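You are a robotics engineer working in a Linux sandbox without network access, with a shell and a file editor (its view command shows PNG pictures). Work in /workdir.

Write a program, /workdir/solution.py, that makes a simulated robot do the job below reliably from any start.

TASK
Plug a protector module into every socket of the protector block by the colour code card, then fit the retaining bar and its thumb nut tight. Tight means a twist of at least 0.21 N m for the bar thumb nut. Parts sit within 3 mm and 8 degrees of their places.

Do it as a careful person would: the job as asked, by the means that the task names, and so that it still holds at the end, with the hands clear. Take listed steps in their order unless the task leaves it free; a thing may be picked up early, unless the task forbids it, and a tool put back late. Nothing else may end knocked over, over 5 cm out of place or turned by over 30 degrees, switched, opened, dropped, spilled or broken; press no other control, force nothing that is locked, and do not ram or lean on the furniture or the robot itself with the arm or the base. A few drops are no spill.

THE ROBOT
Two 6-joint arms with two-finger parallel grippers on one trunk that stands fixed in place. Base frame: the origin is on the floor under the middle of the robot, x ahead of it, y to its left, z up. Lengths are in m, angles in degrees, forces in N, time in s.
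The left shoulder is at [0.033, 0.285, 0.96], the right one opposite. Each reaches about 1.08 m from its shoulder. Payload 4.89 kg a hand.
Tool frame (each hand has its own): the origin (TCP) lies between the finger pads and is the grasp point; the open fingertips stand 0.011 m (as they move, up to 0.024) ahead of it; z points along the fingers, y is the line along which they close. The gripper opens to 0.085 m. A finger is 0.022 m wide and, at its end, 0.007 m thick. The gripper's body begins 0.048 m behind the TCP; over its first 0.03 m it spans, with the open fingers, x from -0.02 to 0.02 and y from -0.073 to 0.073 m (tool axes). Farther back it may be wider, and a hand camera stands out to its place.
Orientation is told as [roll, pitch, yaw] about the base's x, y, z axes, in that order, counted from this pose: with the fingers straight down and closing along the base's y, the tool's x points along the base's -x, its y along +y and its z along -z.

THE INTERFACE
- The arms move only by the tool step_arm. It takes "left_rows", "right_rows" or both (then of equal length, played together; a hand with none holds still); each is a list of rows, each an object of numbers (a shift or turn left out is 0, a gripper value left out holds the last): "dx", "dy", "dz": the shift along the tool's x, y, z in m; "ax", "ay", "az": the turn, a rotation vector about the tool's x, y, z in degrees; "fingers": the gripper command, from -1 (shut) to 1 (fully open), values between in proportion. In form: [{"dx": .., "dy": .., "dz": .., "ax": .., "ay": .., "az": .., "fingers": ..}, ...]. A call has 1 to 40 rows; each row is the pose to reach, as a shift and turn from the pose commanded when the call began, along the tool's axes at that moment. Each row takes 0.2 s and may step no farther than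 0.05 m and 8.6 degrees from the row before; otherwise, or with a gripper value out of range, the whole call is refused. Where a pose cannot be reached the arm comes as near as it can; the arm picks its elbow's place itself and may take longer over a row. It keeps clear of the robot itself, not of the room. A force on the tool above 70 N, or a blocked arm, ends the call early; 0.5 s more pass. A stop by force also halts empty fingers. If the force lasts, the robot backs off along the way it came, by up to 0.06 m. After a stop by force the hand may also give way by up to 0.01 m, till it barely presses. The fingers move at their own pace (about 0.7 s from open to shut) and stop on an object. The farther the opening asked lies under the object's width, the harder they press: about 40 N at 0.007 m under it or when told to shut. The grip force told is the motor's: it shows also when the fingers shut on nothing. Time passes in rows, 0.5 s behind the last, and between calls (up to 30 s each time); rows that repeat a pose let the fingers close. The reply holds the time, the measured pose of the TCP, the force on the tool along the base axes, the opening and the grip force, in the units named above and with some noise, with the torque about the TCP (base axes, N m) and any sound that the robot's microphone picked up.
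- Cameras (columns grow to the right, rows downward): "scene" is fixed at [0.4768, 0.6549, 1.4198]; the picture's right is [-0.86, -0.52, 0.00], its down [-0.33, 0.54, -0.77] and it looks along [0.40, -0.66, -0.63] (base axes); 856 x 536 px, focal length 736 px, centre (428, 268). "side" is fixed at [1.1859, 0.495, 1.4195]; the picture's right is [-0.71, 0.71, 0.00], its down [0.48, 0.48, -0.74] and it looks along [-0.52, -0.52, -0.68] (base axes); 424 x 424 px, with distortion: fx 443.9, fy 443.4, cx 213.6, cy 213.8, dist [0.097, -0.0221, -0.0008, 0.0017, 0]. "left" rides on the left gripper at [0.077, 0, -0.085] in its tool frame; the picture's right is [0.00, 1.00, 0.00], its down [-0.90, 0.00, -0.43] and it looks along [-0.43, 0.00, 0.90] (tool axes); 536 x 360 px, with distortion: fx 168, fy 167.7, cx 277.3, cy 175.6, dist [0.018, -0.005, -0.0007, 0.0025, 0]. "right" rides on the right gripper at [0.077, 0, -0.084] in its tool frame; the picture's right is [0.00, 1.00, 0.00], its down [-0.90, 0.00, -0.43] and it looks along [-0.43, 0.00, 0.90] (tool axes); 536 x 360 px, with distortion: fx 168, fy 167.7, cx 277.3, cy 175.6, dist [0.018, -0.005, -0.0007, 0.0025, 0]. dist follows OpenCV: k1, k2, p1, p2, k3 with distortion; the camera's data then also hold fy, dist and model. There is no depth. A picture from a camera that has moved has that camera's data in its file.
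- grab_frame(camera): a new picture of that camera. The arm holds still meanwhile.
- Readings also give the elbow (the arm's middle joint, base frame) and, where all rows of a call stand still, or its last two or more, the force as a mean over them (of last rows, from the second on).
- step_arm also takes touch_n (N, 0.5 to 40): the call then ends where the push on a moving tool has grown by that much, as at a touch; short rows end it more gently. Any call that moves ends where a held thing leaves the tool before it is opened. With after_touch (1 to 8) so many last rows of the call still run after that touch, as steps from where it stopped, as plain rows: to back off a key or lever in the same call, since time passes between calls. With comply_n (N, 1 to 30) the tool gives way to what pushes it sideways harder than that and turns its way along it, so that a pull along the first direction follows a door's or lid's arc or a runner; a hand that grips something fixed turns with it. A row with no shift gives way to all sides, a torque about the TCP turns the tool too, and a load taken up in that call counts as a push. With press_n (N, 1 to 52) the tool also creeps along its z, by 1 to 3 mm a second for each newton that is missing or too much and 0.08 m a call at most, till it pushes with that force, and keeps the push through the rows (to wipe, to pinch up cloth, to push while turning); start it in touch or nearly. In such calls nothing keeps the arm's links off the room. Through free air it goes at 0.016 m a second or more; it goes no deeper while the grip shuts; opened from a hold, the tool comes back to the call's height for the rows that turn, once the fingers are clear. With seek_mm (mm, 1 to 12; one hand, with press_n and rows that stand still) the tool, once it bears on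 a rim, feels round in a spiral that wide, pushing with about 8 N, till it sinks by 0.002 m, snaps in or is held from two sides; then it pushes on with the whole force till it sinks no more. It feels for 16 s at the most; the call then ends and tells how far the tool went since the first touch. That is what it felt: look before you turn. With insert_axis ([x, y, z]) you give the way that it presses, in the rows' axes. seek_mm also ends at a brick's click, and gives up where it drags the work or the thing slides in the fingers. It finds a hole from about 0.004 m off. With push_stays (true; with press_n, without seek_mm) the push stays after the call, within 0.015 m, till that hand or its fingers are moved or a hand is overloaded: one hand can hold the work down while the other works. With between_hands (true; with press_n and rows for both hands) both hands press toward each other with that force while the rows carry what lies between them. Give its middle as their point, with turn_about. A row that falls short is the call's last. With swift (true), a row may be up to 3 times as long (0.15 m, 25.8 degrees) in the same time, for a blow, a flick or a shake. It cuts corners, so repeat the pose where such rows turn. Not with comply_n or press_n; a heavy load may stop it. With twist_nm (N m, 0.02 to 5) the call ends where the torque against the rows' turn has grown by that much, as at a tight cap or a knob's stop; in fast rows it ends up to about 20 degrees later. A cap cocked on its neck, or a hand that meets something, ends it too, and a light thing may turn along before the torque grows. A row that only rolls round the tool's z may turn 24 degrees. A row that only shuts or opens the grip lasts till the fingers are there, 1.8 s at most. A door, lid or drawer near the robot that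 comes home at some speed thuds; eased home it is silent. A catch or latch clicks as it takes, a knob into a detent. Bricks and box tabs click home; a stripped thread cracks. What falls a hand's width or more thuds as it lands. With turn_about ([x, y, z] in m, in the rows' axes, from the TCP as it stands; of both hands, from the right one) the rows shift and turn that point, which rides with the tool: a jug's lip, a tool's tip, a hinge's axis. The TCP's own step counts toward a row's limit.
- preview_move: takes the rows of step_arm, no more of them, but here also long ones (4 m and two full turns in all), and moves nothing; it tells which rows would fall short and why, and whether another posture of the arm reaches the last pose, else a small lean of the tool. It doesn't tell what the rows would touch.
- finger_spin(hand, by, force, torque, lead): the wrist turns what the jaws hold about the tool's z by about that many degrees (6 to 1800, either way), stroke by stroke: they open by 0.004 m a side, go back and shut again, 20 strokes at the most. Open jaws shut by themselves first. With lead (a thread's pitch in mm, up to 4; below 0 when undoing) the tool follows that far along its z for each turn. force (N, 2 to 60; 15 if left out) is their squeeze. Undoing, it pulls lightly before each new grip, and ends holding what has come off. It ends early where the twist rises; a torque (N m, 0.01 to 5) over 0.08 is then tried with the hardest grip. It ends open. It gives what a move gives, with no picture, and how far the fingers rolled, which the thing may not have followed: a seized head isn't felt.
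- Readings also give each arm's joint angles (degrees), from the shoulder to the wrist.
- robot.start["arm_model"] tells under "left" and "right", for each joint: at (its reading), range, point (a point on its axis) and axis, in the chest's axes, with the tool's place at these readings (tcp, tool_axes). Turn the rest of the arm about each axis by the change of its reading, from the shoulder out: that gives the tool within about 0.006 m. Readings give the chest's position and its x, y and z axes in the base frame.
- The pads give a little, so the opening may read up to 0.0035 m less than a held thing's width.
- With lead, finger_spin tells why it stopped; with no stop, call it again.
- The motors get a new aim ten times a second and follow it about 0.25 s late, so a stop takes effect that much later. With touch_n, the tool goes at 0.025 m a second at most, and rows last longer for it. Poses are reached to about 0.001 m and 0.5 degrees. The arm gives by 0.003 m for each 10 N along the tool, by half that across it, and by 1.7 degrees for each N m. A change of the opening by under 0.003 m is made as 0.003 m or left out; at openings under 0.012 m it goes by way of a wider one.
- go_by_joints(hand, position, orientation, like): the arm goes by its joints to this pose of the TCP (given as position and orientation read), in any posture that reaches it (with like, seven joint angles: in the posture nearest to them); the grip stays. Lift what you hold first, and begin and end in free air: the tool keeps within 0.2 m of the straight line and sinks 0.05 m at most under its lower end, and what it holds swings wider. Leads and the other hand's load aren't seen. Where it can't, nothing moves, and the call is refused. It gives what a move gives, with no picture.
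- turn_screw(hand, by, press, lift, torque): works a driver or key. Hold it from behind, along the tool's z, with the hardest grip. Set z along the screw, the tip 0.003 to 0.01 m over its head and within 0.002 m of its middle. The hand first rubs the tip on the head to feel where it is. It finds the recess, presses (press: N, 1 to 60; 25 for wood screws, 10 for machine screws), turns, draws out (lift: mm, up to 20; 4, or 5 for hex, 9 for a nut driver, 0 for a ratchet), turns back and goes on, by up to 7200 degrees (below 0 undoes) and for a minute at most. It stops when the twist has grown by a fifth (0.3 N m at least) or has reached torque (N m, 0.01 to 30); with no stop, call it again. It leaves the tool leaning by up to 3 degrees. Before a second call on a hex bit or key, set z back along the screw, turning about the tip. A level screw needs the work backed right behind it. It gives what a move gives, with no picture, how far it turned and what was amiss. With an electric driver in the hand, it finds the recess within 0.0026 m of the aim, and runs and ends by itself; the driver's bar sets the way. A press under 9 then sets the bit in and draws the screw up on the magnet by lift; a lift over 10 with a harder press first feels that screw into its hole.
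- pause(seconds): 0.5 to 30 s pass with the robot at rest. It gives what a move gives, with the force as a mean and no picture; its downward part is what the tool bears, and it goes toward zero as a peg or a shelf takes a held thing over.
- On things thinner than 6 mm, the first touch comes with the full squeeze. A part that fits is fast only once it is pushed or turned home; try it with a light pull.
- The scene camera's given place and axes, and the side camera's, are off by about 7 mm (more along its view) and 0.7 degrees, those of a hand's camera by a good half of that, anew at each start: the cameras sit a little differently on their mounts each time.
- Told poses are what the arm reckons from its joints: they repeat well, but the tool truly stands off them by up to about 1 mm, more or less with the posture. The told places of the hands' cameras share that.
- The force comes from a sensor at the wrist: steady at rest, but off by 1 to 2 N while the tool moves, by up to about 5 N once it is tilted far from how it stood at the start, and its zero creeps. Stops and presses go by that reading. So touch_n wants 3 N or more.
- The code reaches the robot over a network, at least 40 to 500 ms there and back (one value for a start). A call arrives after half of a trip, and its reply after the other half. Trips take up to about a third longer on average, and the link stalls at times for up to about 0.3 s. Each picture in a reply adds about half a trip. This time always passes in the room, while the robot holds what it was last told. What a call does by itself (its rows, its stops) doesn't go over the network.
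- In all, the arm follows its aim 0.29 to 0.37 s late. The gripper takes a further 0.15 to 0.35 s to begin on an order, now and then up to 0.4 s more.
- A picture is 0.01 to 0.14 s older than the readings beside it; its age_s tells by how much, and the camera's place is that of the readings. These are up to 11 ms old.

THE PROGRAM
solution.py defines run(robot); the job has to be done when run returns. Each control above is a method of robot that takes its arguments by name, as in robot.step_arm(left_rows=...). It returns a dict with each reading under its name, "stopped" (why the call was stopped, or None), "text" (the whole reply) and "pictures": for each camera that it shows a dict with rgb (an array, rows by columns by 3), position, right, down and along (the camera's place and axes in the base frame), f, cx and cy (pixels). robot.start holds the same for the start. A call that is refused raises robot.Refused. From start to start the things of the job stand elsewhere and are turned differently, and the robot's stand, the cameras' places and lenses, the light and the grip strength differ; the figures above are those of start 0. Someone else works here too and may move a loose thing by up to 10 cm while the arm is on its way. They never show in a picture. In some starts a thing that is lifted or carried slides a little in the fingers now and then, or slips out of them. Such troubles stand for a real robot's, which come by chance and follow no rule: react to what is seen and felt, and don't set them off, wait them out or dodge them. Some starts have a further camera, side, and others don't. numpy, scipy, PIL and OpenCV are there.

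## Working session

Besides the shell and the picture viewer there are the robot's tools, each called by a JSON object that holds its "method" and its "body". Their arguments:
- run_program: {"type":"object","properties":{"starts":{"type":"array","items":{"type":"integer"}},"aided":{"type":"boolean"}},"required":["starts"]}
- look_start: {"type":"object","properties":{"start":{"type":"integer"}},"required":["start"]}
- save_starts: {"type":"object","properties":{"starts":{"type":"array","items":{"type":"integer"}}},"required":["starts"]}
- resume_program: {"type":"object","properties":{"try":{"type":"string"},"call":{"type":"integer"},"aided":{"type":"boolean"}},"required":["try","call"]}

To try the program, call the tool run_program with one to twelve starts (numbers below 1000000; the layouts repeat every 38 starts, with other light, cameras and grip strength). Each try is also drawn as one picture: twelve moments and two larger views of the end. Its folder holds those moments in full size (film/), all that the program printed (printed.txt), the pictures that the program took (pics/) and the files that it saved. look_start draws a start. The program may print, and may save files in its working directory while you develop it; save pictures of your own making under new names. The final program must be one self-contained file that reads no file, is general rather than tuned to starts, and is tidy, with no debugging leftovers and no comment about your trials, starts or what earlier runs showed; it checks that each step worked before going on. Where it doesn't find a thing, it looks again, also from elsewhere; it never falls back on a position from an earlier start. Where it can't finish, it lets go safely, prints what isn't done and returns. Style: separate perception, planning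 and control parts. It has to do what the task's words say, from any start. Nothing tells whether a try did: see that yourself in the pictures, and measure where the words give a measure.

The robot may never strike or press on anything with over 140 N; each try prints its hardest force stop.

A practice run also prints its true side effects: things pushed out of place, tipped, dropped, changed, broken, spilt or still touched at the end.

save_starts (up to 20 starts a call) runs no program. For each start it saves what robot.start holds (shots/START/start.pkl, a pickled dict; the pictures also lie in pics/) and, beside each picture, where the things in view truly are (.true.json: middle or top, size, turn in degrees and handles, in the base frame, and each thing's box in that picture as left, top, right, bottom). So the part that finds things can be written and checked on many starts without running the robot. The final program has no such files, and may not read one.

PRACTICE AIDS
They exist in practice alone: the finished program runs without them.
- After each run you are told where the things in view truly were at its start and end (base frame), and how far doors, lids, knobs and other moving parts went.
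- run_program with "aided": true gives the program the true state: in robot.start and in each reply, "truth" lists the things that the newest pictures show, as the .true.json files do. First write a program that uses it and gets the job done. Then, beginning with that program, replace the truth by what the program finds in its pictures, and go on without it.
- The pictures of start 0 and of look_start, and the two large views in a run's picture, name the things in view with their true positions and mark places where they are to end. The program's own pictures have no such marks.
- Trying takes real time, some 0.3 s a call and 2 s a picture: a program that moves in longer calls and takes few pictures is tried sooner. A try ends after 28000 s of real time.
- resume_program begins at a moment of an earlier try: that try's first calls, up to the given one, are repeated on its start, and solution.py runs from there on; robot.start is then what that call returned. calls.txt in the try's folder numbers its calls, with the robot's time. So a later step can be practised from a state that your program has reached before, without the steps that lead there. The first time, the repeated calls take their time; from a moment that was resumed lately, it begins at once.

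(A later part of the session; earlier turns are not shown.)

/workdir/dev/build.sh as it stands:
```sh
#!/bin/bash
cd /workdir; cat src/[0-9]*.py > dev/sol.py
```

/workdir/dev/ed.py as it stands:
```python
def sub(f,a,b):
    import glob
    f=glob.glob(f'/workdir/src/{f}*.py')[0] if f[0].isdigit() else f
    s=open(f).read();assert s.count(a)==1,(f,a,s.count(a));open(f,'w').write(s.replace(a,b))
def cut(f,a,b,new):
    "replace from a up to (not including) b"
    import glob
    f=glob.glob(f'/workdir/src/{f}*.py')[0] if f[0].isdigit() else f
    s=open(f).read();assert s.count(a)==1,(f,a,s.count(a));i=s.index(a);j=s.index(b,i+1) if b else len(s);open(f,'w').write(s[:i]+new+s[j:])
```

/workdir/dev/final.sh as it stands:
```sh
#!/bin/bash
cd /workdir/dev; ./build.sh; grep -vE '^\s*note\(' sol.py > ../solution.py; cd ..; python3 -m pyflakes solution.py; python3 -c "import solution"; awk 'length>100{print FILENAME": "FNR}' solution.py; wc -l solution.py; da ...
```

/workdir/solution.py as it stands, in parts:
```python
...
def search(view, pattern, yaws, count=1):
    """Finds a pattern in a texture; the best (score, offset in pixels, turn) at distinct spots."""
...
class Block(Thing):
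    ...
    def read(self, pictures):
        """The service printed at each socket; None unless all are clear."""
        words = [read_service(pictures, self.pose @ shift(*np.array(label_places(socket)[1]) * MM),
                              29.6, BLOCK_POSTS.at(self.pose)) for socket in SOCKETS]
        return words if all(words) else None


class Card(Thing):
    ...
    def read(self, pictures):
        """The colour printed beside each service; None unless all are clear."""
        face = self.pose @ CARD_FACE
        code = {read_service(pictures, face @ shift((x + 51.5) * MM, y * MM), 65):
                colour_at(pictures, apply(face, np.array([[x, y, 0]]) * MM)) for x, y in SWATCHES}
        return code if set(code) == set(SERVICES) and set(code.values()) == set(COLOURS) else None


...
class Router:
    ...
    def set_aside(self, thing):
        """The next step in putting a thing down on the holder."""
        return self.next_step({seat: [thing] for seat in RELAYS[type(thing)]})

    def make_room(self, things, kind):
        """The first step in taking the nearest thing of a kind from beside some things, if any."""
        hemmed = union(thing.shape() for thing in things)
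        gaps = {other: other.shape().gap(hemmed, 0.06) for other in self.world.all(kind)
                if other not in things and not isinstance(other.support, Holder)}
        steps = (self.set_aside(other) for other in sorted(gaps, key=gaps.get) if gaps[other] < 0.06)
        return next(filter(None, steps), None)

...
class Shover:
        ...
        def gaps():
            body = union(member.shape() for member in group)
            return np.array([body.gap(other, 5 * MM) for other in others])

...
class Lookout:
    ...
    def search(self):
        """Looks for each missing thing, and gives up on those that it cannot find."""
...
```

```bash
cd /workdir; cat src/22_block.py src/23_calibration.py src/24_volume.py src/40_kinematics.py
```

```text
# ---- Flat patterns to search for, and reading what is printed ----

SERVICES = ("VOICE", "DATA", "ALARM", "SPARE")
COLOURS = ("black", "blue", "red", "green")
SWATCHES = [(x, y) for x in (-90.5, 19) for y in (17, -10.5)]  # on the card's face, in mm


def label_places(socket):
    """Where a socket's number and service word are printed, in mm."""
    x, y = socket[:2, 3] / MM
    return ((x, 47.3), (x, 36.1)) if y > 0 else ((x, -35.8), (x, -47.0))


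def draw_socket(drawing, x, y):
    drawing.fill(x, y, 23.8, 17.8, -0.35)
    drawing.fill(x, y, 22.6, 16.6, -0.05)
    for slot in (-4.5, 4.5):
        drawing.fill(x + slot, y, 3.2, 7, -1.0)


def block_pattern(step):
    """The block's top face: sockets, their numbers, and a smudge for each service word."""
    drawing = Drawing((0.23, 0.122), step, -1.0)
    drawing.fill(0, 0, *np.divide(BLOCK_FACE, MM), 0.0)
    for number, socket in enumerate(SOCKETS, 1):
        figure, word = label_places(socket)
        draw_socket(drawing, *socket[:2, 3] / MM)
        drawing.fill(*figure, 6.6 * len(str(number)), 9, -lettering(str(number)))
        drawing.fill(*word, 29.6, 7, -0.35)
    return drawing.image()


def find_block(picture, around, span, yaws=range(-90, 90, 4), step=2.5 * MM):
    """The block's best pose within a level square about a pose, and how well it matches."""
    rough = find_flat([picture], block_pattern, around, span, yaws, step)[0][1]
    finer = [flip + k for flip in (0, 180) for k in range(-2, 3)]
    return find_flat([picture], block_pattern, rough, 0.3, finer, 1.25 * MM)[0]


def socket_marks(picture, block, reach):
    """Pairs of an empty socket's place on the block and its pixel, looked for within a reach."""
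    step, size = 0.25 * MM, np.array([28, 22]) * MM
    drawing = Drawing(size, step)
    draw_socket(drawing, 0, 0)
    marks = []
    for socket in SOCKETS:
        place = block @ socket
        tone, seen = picture.flattened(place, size + 2 * reach, step, BLOCK_POSTS.at(block))
        rim = round(reach / step) + 16
        if seen[rim:-rim, rim:-rim].mean() < 0.97:
            continue
        pixel = norm(place[:3, 3] - picture.eye) / picture.focal[0] / step
        score, offset = best_match(detail(tone, seen, 1.5, 10),
                                   detail(blur(drawing.image(), pixel), True, 1.5, 10))
        if score > 0.6:
            marks.append((socket[:3, 3], picture.project(apply(place, [*offset * step, 0]))))
    return marks


def card_pattern(step):
    """The card's face: its title, four swatches, and smudges for the rest of the print."""
    drawing = Drawing(CARD_SIZE, step)
    drawing.fill(0, 43.7, 200, 11, -lettering("PROTECTOR COLOUR CODE"))
    for x, y in SWATCHES:
        drawing.fill(x, y, 27, 22, -1.0)
        drawing.fill(x + 51.5, y, 65, 14, -0.35)
    for y in (-35, -46.5):
        drawing.fill(-8, y, 190, 6, -0.2)
    return drawing.image()


def holder_pattern(step):
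    """The holder's top face with its twelve pockets."""
    drawing = Drawing((0.186, 0.14), step, -0.08)
    drawing.fill(0, 0, 170, 124, 0.0)
    for pocket in POCKETS:
        drawing.fill(*pocket[:2, 3] / MM, 22, 18, -0.6)
    return drawing.image()


def read_service(pictures, place, width, screens=Boxes()):
    """Which service word of that width (in mm) is printed at a pose; None if it is unclear."""
    step, size = width * MM / 100, np.array([1.04, 0.34]) * width * MM
    drawings = {}
    for word, height in itertools.product(SERVICES, (0.19, 0.225, 0.26)):
        drawings[word, height] = Drawing(size, step)
        drawings[word, height].fill(0, 0, width, height * width, -lettering(word))
    votes = []
    for picture in pictures:
        tone, seen = picture.flattened(place, size + 0.1 * width * MM, step, screens)
        pixel = norm(place[:3, 3] - picture.eye) / picture.focal[0] / step
        if seen.mean() > 0.97:
            view = strokes(tone, seen)
            scores = [best_match(view, strokes(blur(drawing.image(), pixel)))[0]
                      for drawing in drawings.values()]
            votes.append(np.reshape(scores, (len(SERVICES), -1)).max(1))
    if not votes:
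        return None
    scores = np.average(votes, axis=0, weights=np.max(votes, 1) ** 4 + 1e-6)
    return SERVICES[scores.argmax()] if scores.max() - np.sort(scores)[-2] > 0.1 else None


def strokes(image, seen=True):
    """The fine, upright detail by which printed words differ."""
    fine = detail(image, seen, 1.5, 7)
    return fine - blur(fine, (9, 0.1))


def colour_at(pictures, points, screens=Boxes()):
    """The name of the colour that the pictures show at some points; None if they are hidden."""
    colours = np.concatenate([sample(p.rgb, p.project(points)[None])[0][p.shows(points, screens)]
                              for p in pictures])
    if not len(colours):
        return None
    red, green, blue = np.median(colours / (colours.max(1, keepdims=True) + 12), 0)
    if max(red, green, blue) - min(red, green, blue) < 0.2:
        return "black"
    if red > green > blue + 0.45 * (red - blue):
        return "brass"
    return ("red", "green", "blue")[np.argmax([red, green, blue])]


def dark_spots(pictures, around, span, screens):
    """Places in a level square where most pictures show something small and dark or coloured."""
    step, inks = 2 * MM, []
    for picture in pictures:
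        flat, seen = picture.flattened(around, (span, span), step, screens, picture.rgb + 12)
        ground = cv2.morphologyEx(blur(flat, 0.8), cv2.MORPH_CLOSE, np.ones((17, 17)))
        inks.append(np.ma.array((1 - flat / ground).max(2), mask=~seen))
    ink = blur(np.ma.median(np.ma.array(inks), 0).filled(0), 2.5)
    rows, columns = np.nonzero((ink > 0.28) & (ink == cv2.dilate(ink, np.ones((11, 11)))))
    middle = (len(ink) - 1) / 2
    return [apply(around, [(column - middle) * step, (middle - row) * step, 0])
            for row, column in zip(rows, columns)]


# ---- The hand cameras' mounts, as measured on the fingers and the block ----

def finger_outline(tool, picture):
    """The edges of the hand's own fingers that its camera sees best."""
    inner, tip = picture.opening / 2 / MM, fingertip(picture.opening) / MM
    edges = np.concatenate([
        edge((8.8, inner + 1, tip), (8.8, inner + 7, tip), (1, 0, 1), "black", 1),
        edge((6, inner, tip), (-6, inner, tip), (0, -1, 0), "black", 4),
        edge((-11, inner, tip - 34), (-11, inner, tip - 8), (0, -1, 0), "black"),
        edge((11, inner + 1.5, tip - 37.5), (11, inner + 6.5, tip - 37.5), (0, 0, 1), "black", 1),
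        edge((8, inner + 13.2, tip - 28), (8, inner + 13.2, tip - 11), (0, 1, 0), "black")])
    return placed(edges, tool, tool @ np.diag([1, -1, 1, 1]))


def mount_from_fingers(pictures, told):
    """Shifts a hand's camera mount, from the told one, till the fingers show where they are."""
    hand, mounts = pictures[0].hand, pictures[0].mounts
    mounts[hand] = told
    riding = [copy.copy(picture) for picture in pictures]
    for picture in riding:
        picture.tool = np.eye(4)
    freedom = [(told, np.r_[reach * MM, 0, 0, 0]) for reach in np.diag([10, 10, 4])]
    fingers = max(fit(riding, finger_outline, shift(*told[:3, 2] * depth * MM), freedom,
                      margin=None) for depth in range(-21, 22, 7))
    if fingers.score > 0.4:
        mounts[hand] = inv(fingers.pose) @ told


def calibrate(pictures, told, block):
    """Fits one hand's camera mount and the block's pose to the fingers and sockets it shows.

    The mount is updated in place. Gives the block's pose and the pictures that bear it out.
    """
    hand, mounts = pictures[0].hand, pictures[0].mounts
    guesses = [find_flat([p], block_pattern, block, 0.3, range(-4, 5), 1.25 * MM)[0][1]
               for p in pictures]
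    marks = [socket_marks(p, guess, 2.5 * MM) for p, guess in zip(pictures, guesses)]
    views = [(p, *map(np.array, zip(*m))) for p, m in zip(pictures, marks) if len(m) >= 3]
    probes = [Probe(p, finger_outline(p.tool, p), 0, margin=None) for p in pictures]
    fingers = [(probe, *probe.peaks(0)) for probe in probes]
    spread = np.array([0.005, 0.005, 0.01, 0.008, 0.008, 0.008, 0.05, 0.05, 0.003, 5])

    def socket_misses(values):
        mounts[hand] = told @ motion(values[:6])
        pose = block @ level(*values[6:])
        return [p.project(apply(pose, points)) - pixels for p, points, pixels in views]

    def misses(values):
        return np.concatenate(
            [miss.ravel() / 0.6 for miss in socket_misses(values)] + [values / spread]
            + [(probe.shifts(probe.points) - peak) * trust / 0.3 for probe, peak, trust in fingers])

    start = np.r_[motion_of(inv(told) @ mounts[hand]), np.zeros(4)]
    values = least_squares(misses, start, x_scale=spread, loss="soft_l1").x
    sound = [view[0] for view, miss in zip(views, socket_misses(values))
             if np.median(norm(miss, axis=1)) < 1.2]
    return block @ level(*values[6:]), sound


# ---- Finding a small thing in any attitude, from the space that its colour fills ----

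SECTORS = {"red": (0, 22), "brass": (44, 16), "green": (125, 40), "blue": (220, 30)}  # of hue


def tint(picture, colour):
    """How much each pixel looks like that colour, or like a small dark hole, from 0 to 1."""
    if colour == "hole":
        tone, ring = blur(picture.tone, 1), cv2.circle(np.zeros((15, 15), np.uint8), (7, 7), 7, 1)
        return np.clip((cv2.erode(tone, ring) - tone - 0.05) / 0.15, 0, 1)
    hue, saturation, value = cv2.split(cv2.cvtColor(blur(picture.rgb, 0.6), cv2.COLOR_RGB2HSV))
    vivid = np.clip((saturation * value / (value + 12) - 0.22) / 0.15, 0, 1)
    if colour == "black":
        return (1 - vivid) * np.clip((0.65 - value / np.quantile(value, 0.8)) / 0.15, 0, 1)
    middle, half = SECTORS[colour]
    return vivid * (np.abs((hue - middle + 180) % 360 - 180) < half)


@functools.cache
def attitudes():
    """Turns that are spread evenly over all ways for a thing with two like sides to lie."""
    tips = np.degrees(np.arccos(np.linspace(1, -1, 160)))
    return np.array([turn("z", 137.5 * k) @ turn("y", tip) @ turn("z", spin)
                     for k, tip in enumerate(tips) for spin in range(0, 180, 20)])


class Volume:
    """A grid over a square of the bench; high where an unknown thing of some colour may be."""

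    HEIGHT = 0.09

    def __init__(self, pictures, colour, around, span, step, known, alike):
        counts = np.ceil(np.array([span, span, self.HEIGHT]) / step).astype(int)
        self.origin, self.step = apply(around, (-span / 2, -span / 2, 0)), step
        points = self.origin + step * np.moveaxis(np.indices(counts), 0, -1).reshape(-1, 3)
        votes = [self.votes(picture, colour, points, known, alike) for picture in pictures]
        taken = known.grown(-MM).contains(points)
        self.grid = np.where(taken, -1.5, np.mean(votes, 0)).reshape(counts)

    @staticmethod
    def votes(picture, colour, points, known, alike):
        """Speaks for points that show the colour, less so in front of known things alike."""
        rays = picture.rays(np.moveaxis(np.indices(picture.size)[:, ::2, ::2], 0, -1))
        hidden = (known + picture.own()).hit(picture.eye, rays)
        worth = np.where(np.isinf(alike.grown(MM).hit(picture.eye, rays)), 1.0, 0.4)
        pixels = np.rint(picture.project(points)).astype(int)
        inside = ((pixels >= 0) & (pixels < picture.size)).all(1)
        column, row = (pixels * inside[:, None]).T
        seen = inside & (apply(inv(picture.pose), points)[:, 2] < hidden[column // 2, row // 2])
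        shown = tint(picture, colour)[row, column]
        return np.where(seen, shown * worth[column // 2, row // 2] - 1.5 * (1 - shown), 0.0)

    def spots(self, size=6):
        """The middles of the filled lumps that stand apart, when blurred by that many mm."""
        filled, cells = np.maximum(self.grid, 0), size * MM / self.step
        near = gaussian_filter(filled, cells, mode="constant")
        wide = gaussian_filter(filled, 3.3 * cells)
        peaks = near == maximum_filter(near, round(24 * MM / self.step))
        return self.origin + self.step * np.argwhere(peaks & (near > np.maximum(0.2, 2 * wide)))

    def poses(self, solid, spot, count):
        """The distinct poses in which a solid best fills the lump about a spot, and no more."""
        inner, outer = (creases(solid.grown(margin * MM))[:, 0] for margin in (-1.5, 2))
        inner, outer, middle = inner[::len(inner) // 50], outer[::len(outer) // 50], inner.mean(0)
        rim = round(0.04 / self.step)
        grid = np.pad(self.grid, rim, constant_values=-1.5)
        spill = np.maximum(grid, -0.5)

        def index(vectors):
            return np.rint(vectors / self.step).astype(int) @ grid.strides // grid.itemsize

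        places = spot + np.array(list(itertools.product(range(-4, 5), repeat=3))) * self.step
        starts, found = index(places - self.origin + rim * self.step)[:, None], []
        for attitude in attitudes() @ shift(*-middle):
            scores = (grid.flat[starts + index(apply(attitude, inner))].mean(1)
                      - spill.flat[starts + index(apply(attitude, outer))].mean(1))
            found.append(Fit(scores.max(), shift(*places[scores.argmax()]) @ attitude))
        distinct = []
        for pose in (candidate.pose for candidate in sorted(found, reverse=True)[:300]):
            if len(distinct) < count and all(
                    cdist(apply(pose, inner), apply(other, inner)).min(1).max() > 7 * MM
                    for other in distinct):
                distinct.append(pose)
        return distinct


# ======================================================================================
# Planning
# ======================================================================================

class Kinematics:
    """One arm in its elbow-up posture, from the robot's arm model."""

    RESERVE = np.array([4, 4, 10, 4, 4, 4])  # degrees kept from each joint's ends

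    def __init__(self, model, chest):
        used = [0, 1, 3, 4, 5, 6]  # the model's third joint is fixed
        self.limits = np.array(model["range"])[used]
        self.limits[4] = 15, 165  # clear of the straight wrist
        points = (np.array(model["point"]) + chest)[used]
        axes = np.array(model["axis"])[used]
        self.mirror = np.array([1, np.sign(axes[0, 2]), 1])
        self.base = points[0]
        self.upper, self.fore = (norm(np.cross(points[k + 1] - points[k], axes[1])) for k in (1, 2))
        self.aside = abs((points[4] - self.base) @ axes[1])
        self.ahead = abs((points[5] - points[4]) @ axes[4])
        self.length = abs((np.array(model["tcp"]) + chest - points[4]) @ axes[5])

    def joints(self, poses, reserve=RESERVE):
        """The joint angles for tool poses; not a number where the arm cannot reach."""
        poses = np.asarray(poses)
        x, z = poses[..., :3, 0] * self.mirror, poses[..., :3, 2] * self.mirror
        wrist = (poses[..., :3, 3] - self.base) * self.mirror - self.length * z
        with np.errstate(invalid="ignore", divide="ignore"):
            pan = (np.arctan2(wrist[..., 1], wrist[..., 0])
                   - np.arcsin(self.aside / norm(wrist[..., :2], axis=-1)))
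            outward = np.stack([np.cos(pan), np.sin(pan), 0 * pan], -1)
            across = np.stack([-np.sin(pan), np.cos(pan), 0 * pan], -1)
            link = np.cross(z, across)
            link /= norm(link, axis=-1, keepdims=True)
            end = wrist - self.ahead * link
            far, high = (end * outward).sum(-1), end[..., 2]
            elbow = np.arccos((far ** 2 + high ** 2 - self.upper ** 2 - self.fore ** 2)
                              / (2 * self.upper * self.fore))
            lift = np.arctan2(far, high) - np.arctan2(self.fore * np.sin(elbow),
                                                      self.upper + self.fore * np.cos(elbow))
            pitch = lift + elbow + np.arctan2(link[..., 2], (link * outward).sum(-1))
            swing = np.arccos((z * across).sum(-1))
            roll = np.arctan2((x * np.cross(link, z)).sum(-1), -(x * link).sum(-1))
        angles = np.degrees(np.stack([pan, lift, elbow, pitch, swing, roll], -1))
        room = np.minimum(angles - self.limits[:, 0], self.limits[:, 1] - angles)
        return np.where((room >= reserve).all(-1, keepdims=True), angles, np.nan)

    def pose(self, joints):
        """The tool's pose for joint angles."""
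        pan, lift, elbow, pitch, swing, roll = joints
        pose = (turn("z", pan) @ turn("y", lift) @ shift(z=self.upper) @ turn("y", elbow)
                @ shift(0, self.aside, self.fore) @ turn("y", -pitch) @ shift(self.ahead)
                @ turn("x", 90 - swing) @ DOWN @ turn("z", roll) @ shift(z=self.length))
        mirror = np.diag([*self.mirror, 1])
        return shift(*self.base) @ mirror @ pose @ mirror

    def strain(self, poses):
        """A cost that grows toward a straight elbow and a wound wrist; infinite out of reach."""
        joints = self.joints(poses)
        cost = (np.maximum(32 - joints[..., 2], 0) ** 2 / 12
                + np.maximum(np.abs(joints[..., 5]) - 110, 0) / 6)
        return np.where(np.isnan(cost), np.inf, cost)
```

```bash
cd /workdir; cat src/42_planner.py src/46_shove.py src/60_control.py
```

```text
def leaning(toward, degrees):
    """A turn that tips the vertical toward a compass direction."""
    return turn("z", toward) @ turn("y", degrees) @ turn("z", -toward)


class Planner:
    """Finds reachable, collision-free views and paths in the world as it is known."""

    def __init__(self, start, world, mounts):
        chest = np.array(start["chest position"])
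        self.arms = {hand: Kinematics(start["arm_model"][hand], chest) for hand in HANDS}
        self.world, self.mounts = world, mounts
        leans = [np.eye(4)] + [leaning(toward, degrees) for toward in range(0, 360, 30)
                               for degrees in (12, 24, 36, 46)]
        self.attitudes = np.array([lean @ turn("z", yaw) @ DOWN
                                   for lean in leans for yaw in range(-180, 180, 15)])

    def rest(self, hand):
        """A pose in front of the hand's own shoulder, out of the other arm's way."""
        arm = self.arms[hand]
        return shift(*arm.base + arm.mirror * (0.42, -0.03, 0.03)) @ DOWN

    def view(self, hand, joints, solid, target, reach=0.2, side=UP, yaw=None):
        """The cost and tool pose of the best view of a point from about that far and side."""
        mount = self.mounts[hand]
        sights = np.array([(turn("y", -down) @ turn("x", aside))[:3, 2]
                           for down in (8, -4, 22) for aside in (0, -22, 22)])
        off_centre = np.degrees(np.arccos(np.clip(sights @ sights[0], -1, 1)))
        poses = np.repeat(self.attitudes[:, None], len(sights), 1)
        looks = np.einsum("aij,sj->asi", self.attitudes[:, :3, :3], sights)
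        poses[..., :3, 3] = target - reach * looks - poses[..., :3, :3] @ mount[:3, 3]
        cost = (np.degrees(np.arccos(np.clip(-looks @ unit(side), -1, 1)))
                + 0.6 * off_centre + 0.3 * self.arms[hand].strain(poses)
                + 0.04 * np.nan_to_num(np.abs(self.arms[hand].joints(poses) - joints).max(-1)))
        if yaw is not None:
            facing = np.degrees(np.arctan2(-poses[..., 1, 0], -poses[..., 0, 0]))
            cost += 0.4 * np.abs((facing - yaw + 180) % 360 - 180)
        cost, poses = cost.ravel(), poses.reshape(-1, 4, 4)
        obstacles = self.world.obstacles(LOW_CLUTTER)
        for k in np.argsort(cost)[:np.isfinite(cost).sum()]:
            pose = self.clear_of(poses[k], solid, TALL_CLUTTER)
            if np.isfinite(self.arms[hand].strain(pose)) and solid.at(pose).gap(obstacles) > 8 * MM:
                return cost[k], pose
        return np.inf, None

    def clear_of(self, pose, solid, floor, least=0.0):
        """The pose raised, by some height at least, till a solid passes over clutter."""
        return raised(pose, max(least, self.world.bench + floor + 0.01 - solid.at(pose).bottom()))

    def hover(self, tool, solid):
        """Where a hand waits straight over a pose."""
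        return self.clear_of(tool, solid, LOW_CLUTTER, 0.05)

    def peek(self, hand, tool, solid):
        """A pose as high as the hover, from which the fingers do not hide their goal."""
        hover = self.hover(tool, solid)
        backed = tool @ shift(z=distance(tool, hover) / tool[2, 2])
        return backed if tool[2, 0] > 0.1 and np.isfinite(self.arms[hand].strain(backed)) else hover

    def path(self, hand, start, goal, solid, others):
        """The lowest clear way between two poses: up, across and down."""
        floor = TALL_CLUTTER if self.world.missing else LOW_CLUTTER
        obstacles = self.world.obstacles(floor) + others
        start = self.over(hand, start, self.clear_of(start, solid, floor - 3 * MM)[2, 3])
        needed = min(8 * MM, *(solid.at(end).gap(obstacles) - 2 * MM for end in (start, goal)))
        top = max(start[2, 3], goal[2, 3])
        for height in (0, *top + np.array([0, 0.015, 0.03, 0.05, 0.075, 0.1, 0.14])):
            corners = [start, self.over(hand, start, height), self.over(hand, goal, height), goal]
            legs = [self.sweep(hand, *leg) for leg in itertools.pairwise(corners)]
            way = sum(legs, [start])
            if all(legs) and all(solid.at(pose).gap(obstacles, 0.01) >= needed for pose in way):
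                return way
        raise Trouble(f"the {hand} hand has no clear way")

    def over(self, hand, pose, height):
        """The pose lifted to a height, drawn in toward the shoulder if the reach asks for it."""
        if height <= pose[2, 3]:
            return pose
        arm, pose = self.arms[hand], raised(pose, height - pose[2, 3])
        for _ in range(12):
            if np.isfinite(arm.strain(pose)):
                break
            pose = raised(pose, 8 * MM, unit((arm.base - pose[:3, 3]) * (1, 1, 0)))
        return pose

    def sweep(self, hand, start, goal):
        """Close-set poses along the straight line in the joints; none if out of reach."""
        arm = self.arms[hand]
        if distance(start, goal) < 0.02 and angle(start, goal) < 3:
            return [goal]
        first, last = arm.joints([start, goal], reserve=0)
        if np.isnan(first + last).any():
            return []
        count = int(max(distance(start, goal) / 0.01, np.abs(last - first).max() / 4)) + 1
        return [arm.pose(first + (last - first) * k / count) for k in range(1, count)] + [goal]


@dataclass
class Shove:
    """A push that slides a thing over the ground."""
    thing: Thing
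    hand: str
    start: np.ndarray  # the tool's poses
    end: np.ndarray
    pose: np.ndarray  # where the thing is expected afterward


class Shover:
    """Plans a short push, with shut fingers, for a thing that is hemmed in or lies too far off."""

    COST, HOPELESS, MOST_TRIES = 70, 2000, 5

    def __init__(self, router):
        self.router, self.planner, self.world = router, router.planner, router.world
        self.tries = Counter()

    def plan(self, things, step=None):
        """The push that best eases taking one of the things; None unless well worth it.

        The step is how one of them can be taken as they are.
        """
        best, things = None, [thing for thing in things if self.tries[thing] < self.MOST_TRIES]
        least = self.router.awkwardness(step) - self.COST if step else np.inf
        for thing, length in itertools.product(things, np.arange(20, 71, 10) * MM):
            for point, way, pose in list(thing.shoves(length)):
                cost = 400 * length
                if (cost < least and self.free(thing, pose)
                        and (stroke := self.stroke(thing, point, way, length))):
                    cost += self.ease(thing, pose, least - cost)
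                    if cost < least:
                        best, least = Shove(thing, *stroke, pose), cost
        return best

    @contextlib.contextmanager
    def supposing(self, thing, pose):
        actual = thing.pose
        self.world.move(thing, pose)
        yield
        self.world.move(thing, actual)

    def free(self, thing, pose):
        """Whether a thing can slide to a pose, along what it touches, and may be left there."""
        group = self.world.group(thing)
        others = [other.shape() for other in self.world.things if other not in group]

        def gaps():
            body = union(member.shape() for member in group)
            return np.array([body.gap(other, 5 * MM) for other in others])

        touching = np.maximum(gaps() - 0.5 * MM, -4 * MM)
        for share, room in ((0.5, -MM), (1, 4 * MM)):
            with self.supposing(thing, between(thing.pose, pose, share)):
                if (self.world.inset(thing.place) < 0.01 or any(member.astray() for member in group)
                        or (gaps() < np.minimum(room, touching)).any()):
                    return False
        return True

    def ease(self, thing, pose, limit):
        """The cost of taking a thing at a pose. Where there is no way, the nearer the better."""
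        least = self.HOPELESS * cdist(thing.solid.at(pose).corners().reshape(-1, 3),
                                      [arm.base for arm in self.planner.arms.values()]).min()
        limit = limit if isinstance(thing, Bar) else min(limit, self.COST)
        with self.supposing(thing, pose):
            for hand, grasp in itertools.product(HANDS, GRASPS[type(thing)]):
                if grasp.cost < min(least, limit):
                    least = min(least, self.router.awkwardness(Step(thing, hand, grasp)))
        return least

    def stroke(self, thing, point, way, length):
        """The hand, and its first and last pose, that best push a thing at a point; or None."""
        body, others = thing.shape(), self.world.obstacles(0, self.world.group(thing))
        ground = body.bottom() if thing.support else self.world.bench
        shut, least, best = hand_solid(0), np.inf, None
        for along, across, yaw in itertools.product(range(-32, 33, 8), range(-20, 21, 10),
                                                    range(0, 360, 90)):
            tool = (shift(*point) @ frame(np.cross(UP, way), UP) @ turn("y", along)
                    @ turn("x", across) @ turn("z", yaw) @ DOWN @ shift(z=-fingertip(0)))
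            tool = raised(tool, ground + 3 * MM - finger_solid(0).at(tool).bottom())
            while (gap := shut.at(tool).gap(body)) < 5 * MM:
                tool = raised(tool, gap - 6 * MM, way)
            poses = [raised(tool, share * (length + gap), way) for share in np.linspace(0, 1, 5)]
            for hand, arm in self.planner.arms.items():
                cost = (arm.strain([*poses, self.planner.hover(tool, shut)]).max()
                        + abs(along) / 2 + abs(across))
                if cost < least and all(shut.at(pose).gap(others, 3 * MM) > MM for pose in poses):
                    least, best = cost, (hand, poses[0], poses[-1])
        return best


# ======================================================================================
# Control
# ======================================================================================

class Rig:
    """The robot's calls in terms of poses. Every move counts from the measured pose."""

    ROW_TIME, MOST_ROWS = 0.2, 40

    def __init__(self, robot):
        self.robot, self.reading = robot, robot.start
        self.sounds = ""
        self.told_mounts = {
            hand: inv(self.pose(hand)) @ Picture(robot.start["pictures"][hand]).told
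            for hand in HANDS}
        self.mounts = dict(self.told_mounts)

    def call(self, control, **arguments):
        """Makes a call and keeps its readings and sounds; tells why it stopped, if it did."""
        try:
            self.reading = getattr(self.robot, control)(**arguments)
        except self.robot.Refused as refusal:
            raise Trouble(f"the robot refused a move ({refusal})") from refusal
        self.sounds += f" {self.reading.get('heard', '')}"
        return self.reading["stopped"]

    def pose(self, hand):
        roll, pitch, yaw = self.reading[f"{hand}_orientation"]
        return (level(*self.reading[f"{hand}_position"], yaw)
                @ turn("y", pitch) @ turn("x", roll) @ DOWN)

    def joints(self, hand):
        return np.delete(self.reading[f"{hand}_joint angles"], 2)

    def opening(self, hand):
        return float(np.clip(self.reading[f"{hand}_grip_width"], 0, FULLY_OPEN))

    def picture(self, hand):
        data = self.robot.grab_frame(camera=hand)["pictures"][hand]
        return Picture(data, hand, self.pose(hand), self.opening(hand), self.mounts)

    def play(self, hand, poses, opening=None, **options):
        """Sends one row for each pose; tells why the arm stopped early, if it did."""
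        origin = self.pose(hand)
        for first in range(0, len(poses), self.MOST_ROWS):
            batch, rows = poses[first:first + self.MOST_ROWS], []
            for pose in batch:
                step = motion_of(inv(origin) @ pose)
                values = map(float, np.r_[step[:3], np.degrees(step[3:])])
                rows.append(dict(zip(("dx", "dy", "dz", "ax", "ay", "az"), values)))
                if opening is not None:
                    rows[-1]["fingers"] = float(np.clip(2 * opening / FULLY_OPEN - 1, -1, 1))
            stopped = self.call("step_arm", **{f"{hand}_rows": rows}, **options)
            if stopped:
                return stopped
            origin = batch[-1]
        return None

    def follow(self, hand, path, speed, opening=None):
        """Moves through the poses of a path, starting and ending softly."""
        path = [self.pose(hand), *path]
        marks = np.cumsum([0] + [max(distance(a, b) / (speed * self.ROW_TIME), angle(a, b) / 8.2,
                                     1e-6) for a, b in zip(path, path[1:])])
        steps = np.r_[0.5, np.ones(max(0, int(np.ceil(marks[-1] - 1.25)))), 0.55, 0.2, 0]
        poses = []
        for mark in np.cumsum(steps) / steps.sum() * marks[-1]:
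            k = min(np.searchsorted(marks, mark), len(path) - 1)
            poses.append(between(path[k - 1], path[k],
                                 (mark - marks[k - 1]) / (marks[k] - marks[k - 1])))
        return self.play(hand, poses, opening)

    def feel(self, hand, goal, force=4, speed=0.024, then=()):
        """Moves straight to a pose; tells whether it touched something on the way."""
        start = self.pose(hand)
        rows = max(distance(start, goal) / (speed * self.ROW_TIME), angle(start, goal) / 4)
        poses = [between(start, goal, share) for share in np.linspace(0, 1, int(rows) + 2)[1:]]
        return bool(self.play(hand, [*poses, *then], touch_n=force))

    def aimed(self, hand, tool, point):
        """A pose that meets a point as the given one does, but with the hand turned as it is.

        The arm ignores very small turns, so the last stretch to a goal is a pure shift.
        """
        pose = self.pose(hand)
        return shift(*point - apply(pose @ inv(tool), point)) @ pose

    def grip(self, hand, opening):
        """Sends the fingers to an opening; gives the opening at which they stop."""
        self.play(hand, [self.pose(hand)], opening)
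        return self.opening(hand)
```

```bash
cd /workdir/dev; python3 - <<'E'
from ed import *
sub('44','''        steps = (self.set_aside(other) for other in sorted(gaps, key=gaps.get) if gaps[other] < 0.06)
        return next(filter(None, steps), None)''','''        near = [other for other in sorted(gaps, key=gaps.get) if gaps[other] < 0.06]
        return next(filter(None, map(self.set_aside, near)), None)''')
E
sed -i 's/python3 -m pyflakes solution.py; //' final.sh; ./final.sh; cd ..; python3 - <<'E'
import ast,re,collections
s=open('solution.py').read();t=ast.parse(s)
W=collections.Counter(re.findall(r'\w+',s))
names=set()
for n in ast.walk(t):
    if isinstance(n,(ast.FunctionDef,ast.ClassDef)): names.add(n.name)
    if isinstance(n,ast.Name) and isinstance(n.ctx,ast.Store): names.add(n.id)
    if isinstance(n,ast.alias): names.add(n.asname or n.name)
print('unused',[n for n in names if W[n]<2 and not n.startswith('__')])
print([l for l in s.split('\n') if re.search(r'note\(|truth|pickle|open\(|INJECT|_LOG',l)])
E
cp solution.py dev/final_v2.py; md5sum solution.py
```

```text
2627 solution.py
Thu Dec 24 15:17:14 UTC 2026
unused []
[]
5ac3ecf9bcd43a2c5c879e74674df3e3  solution.py
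```

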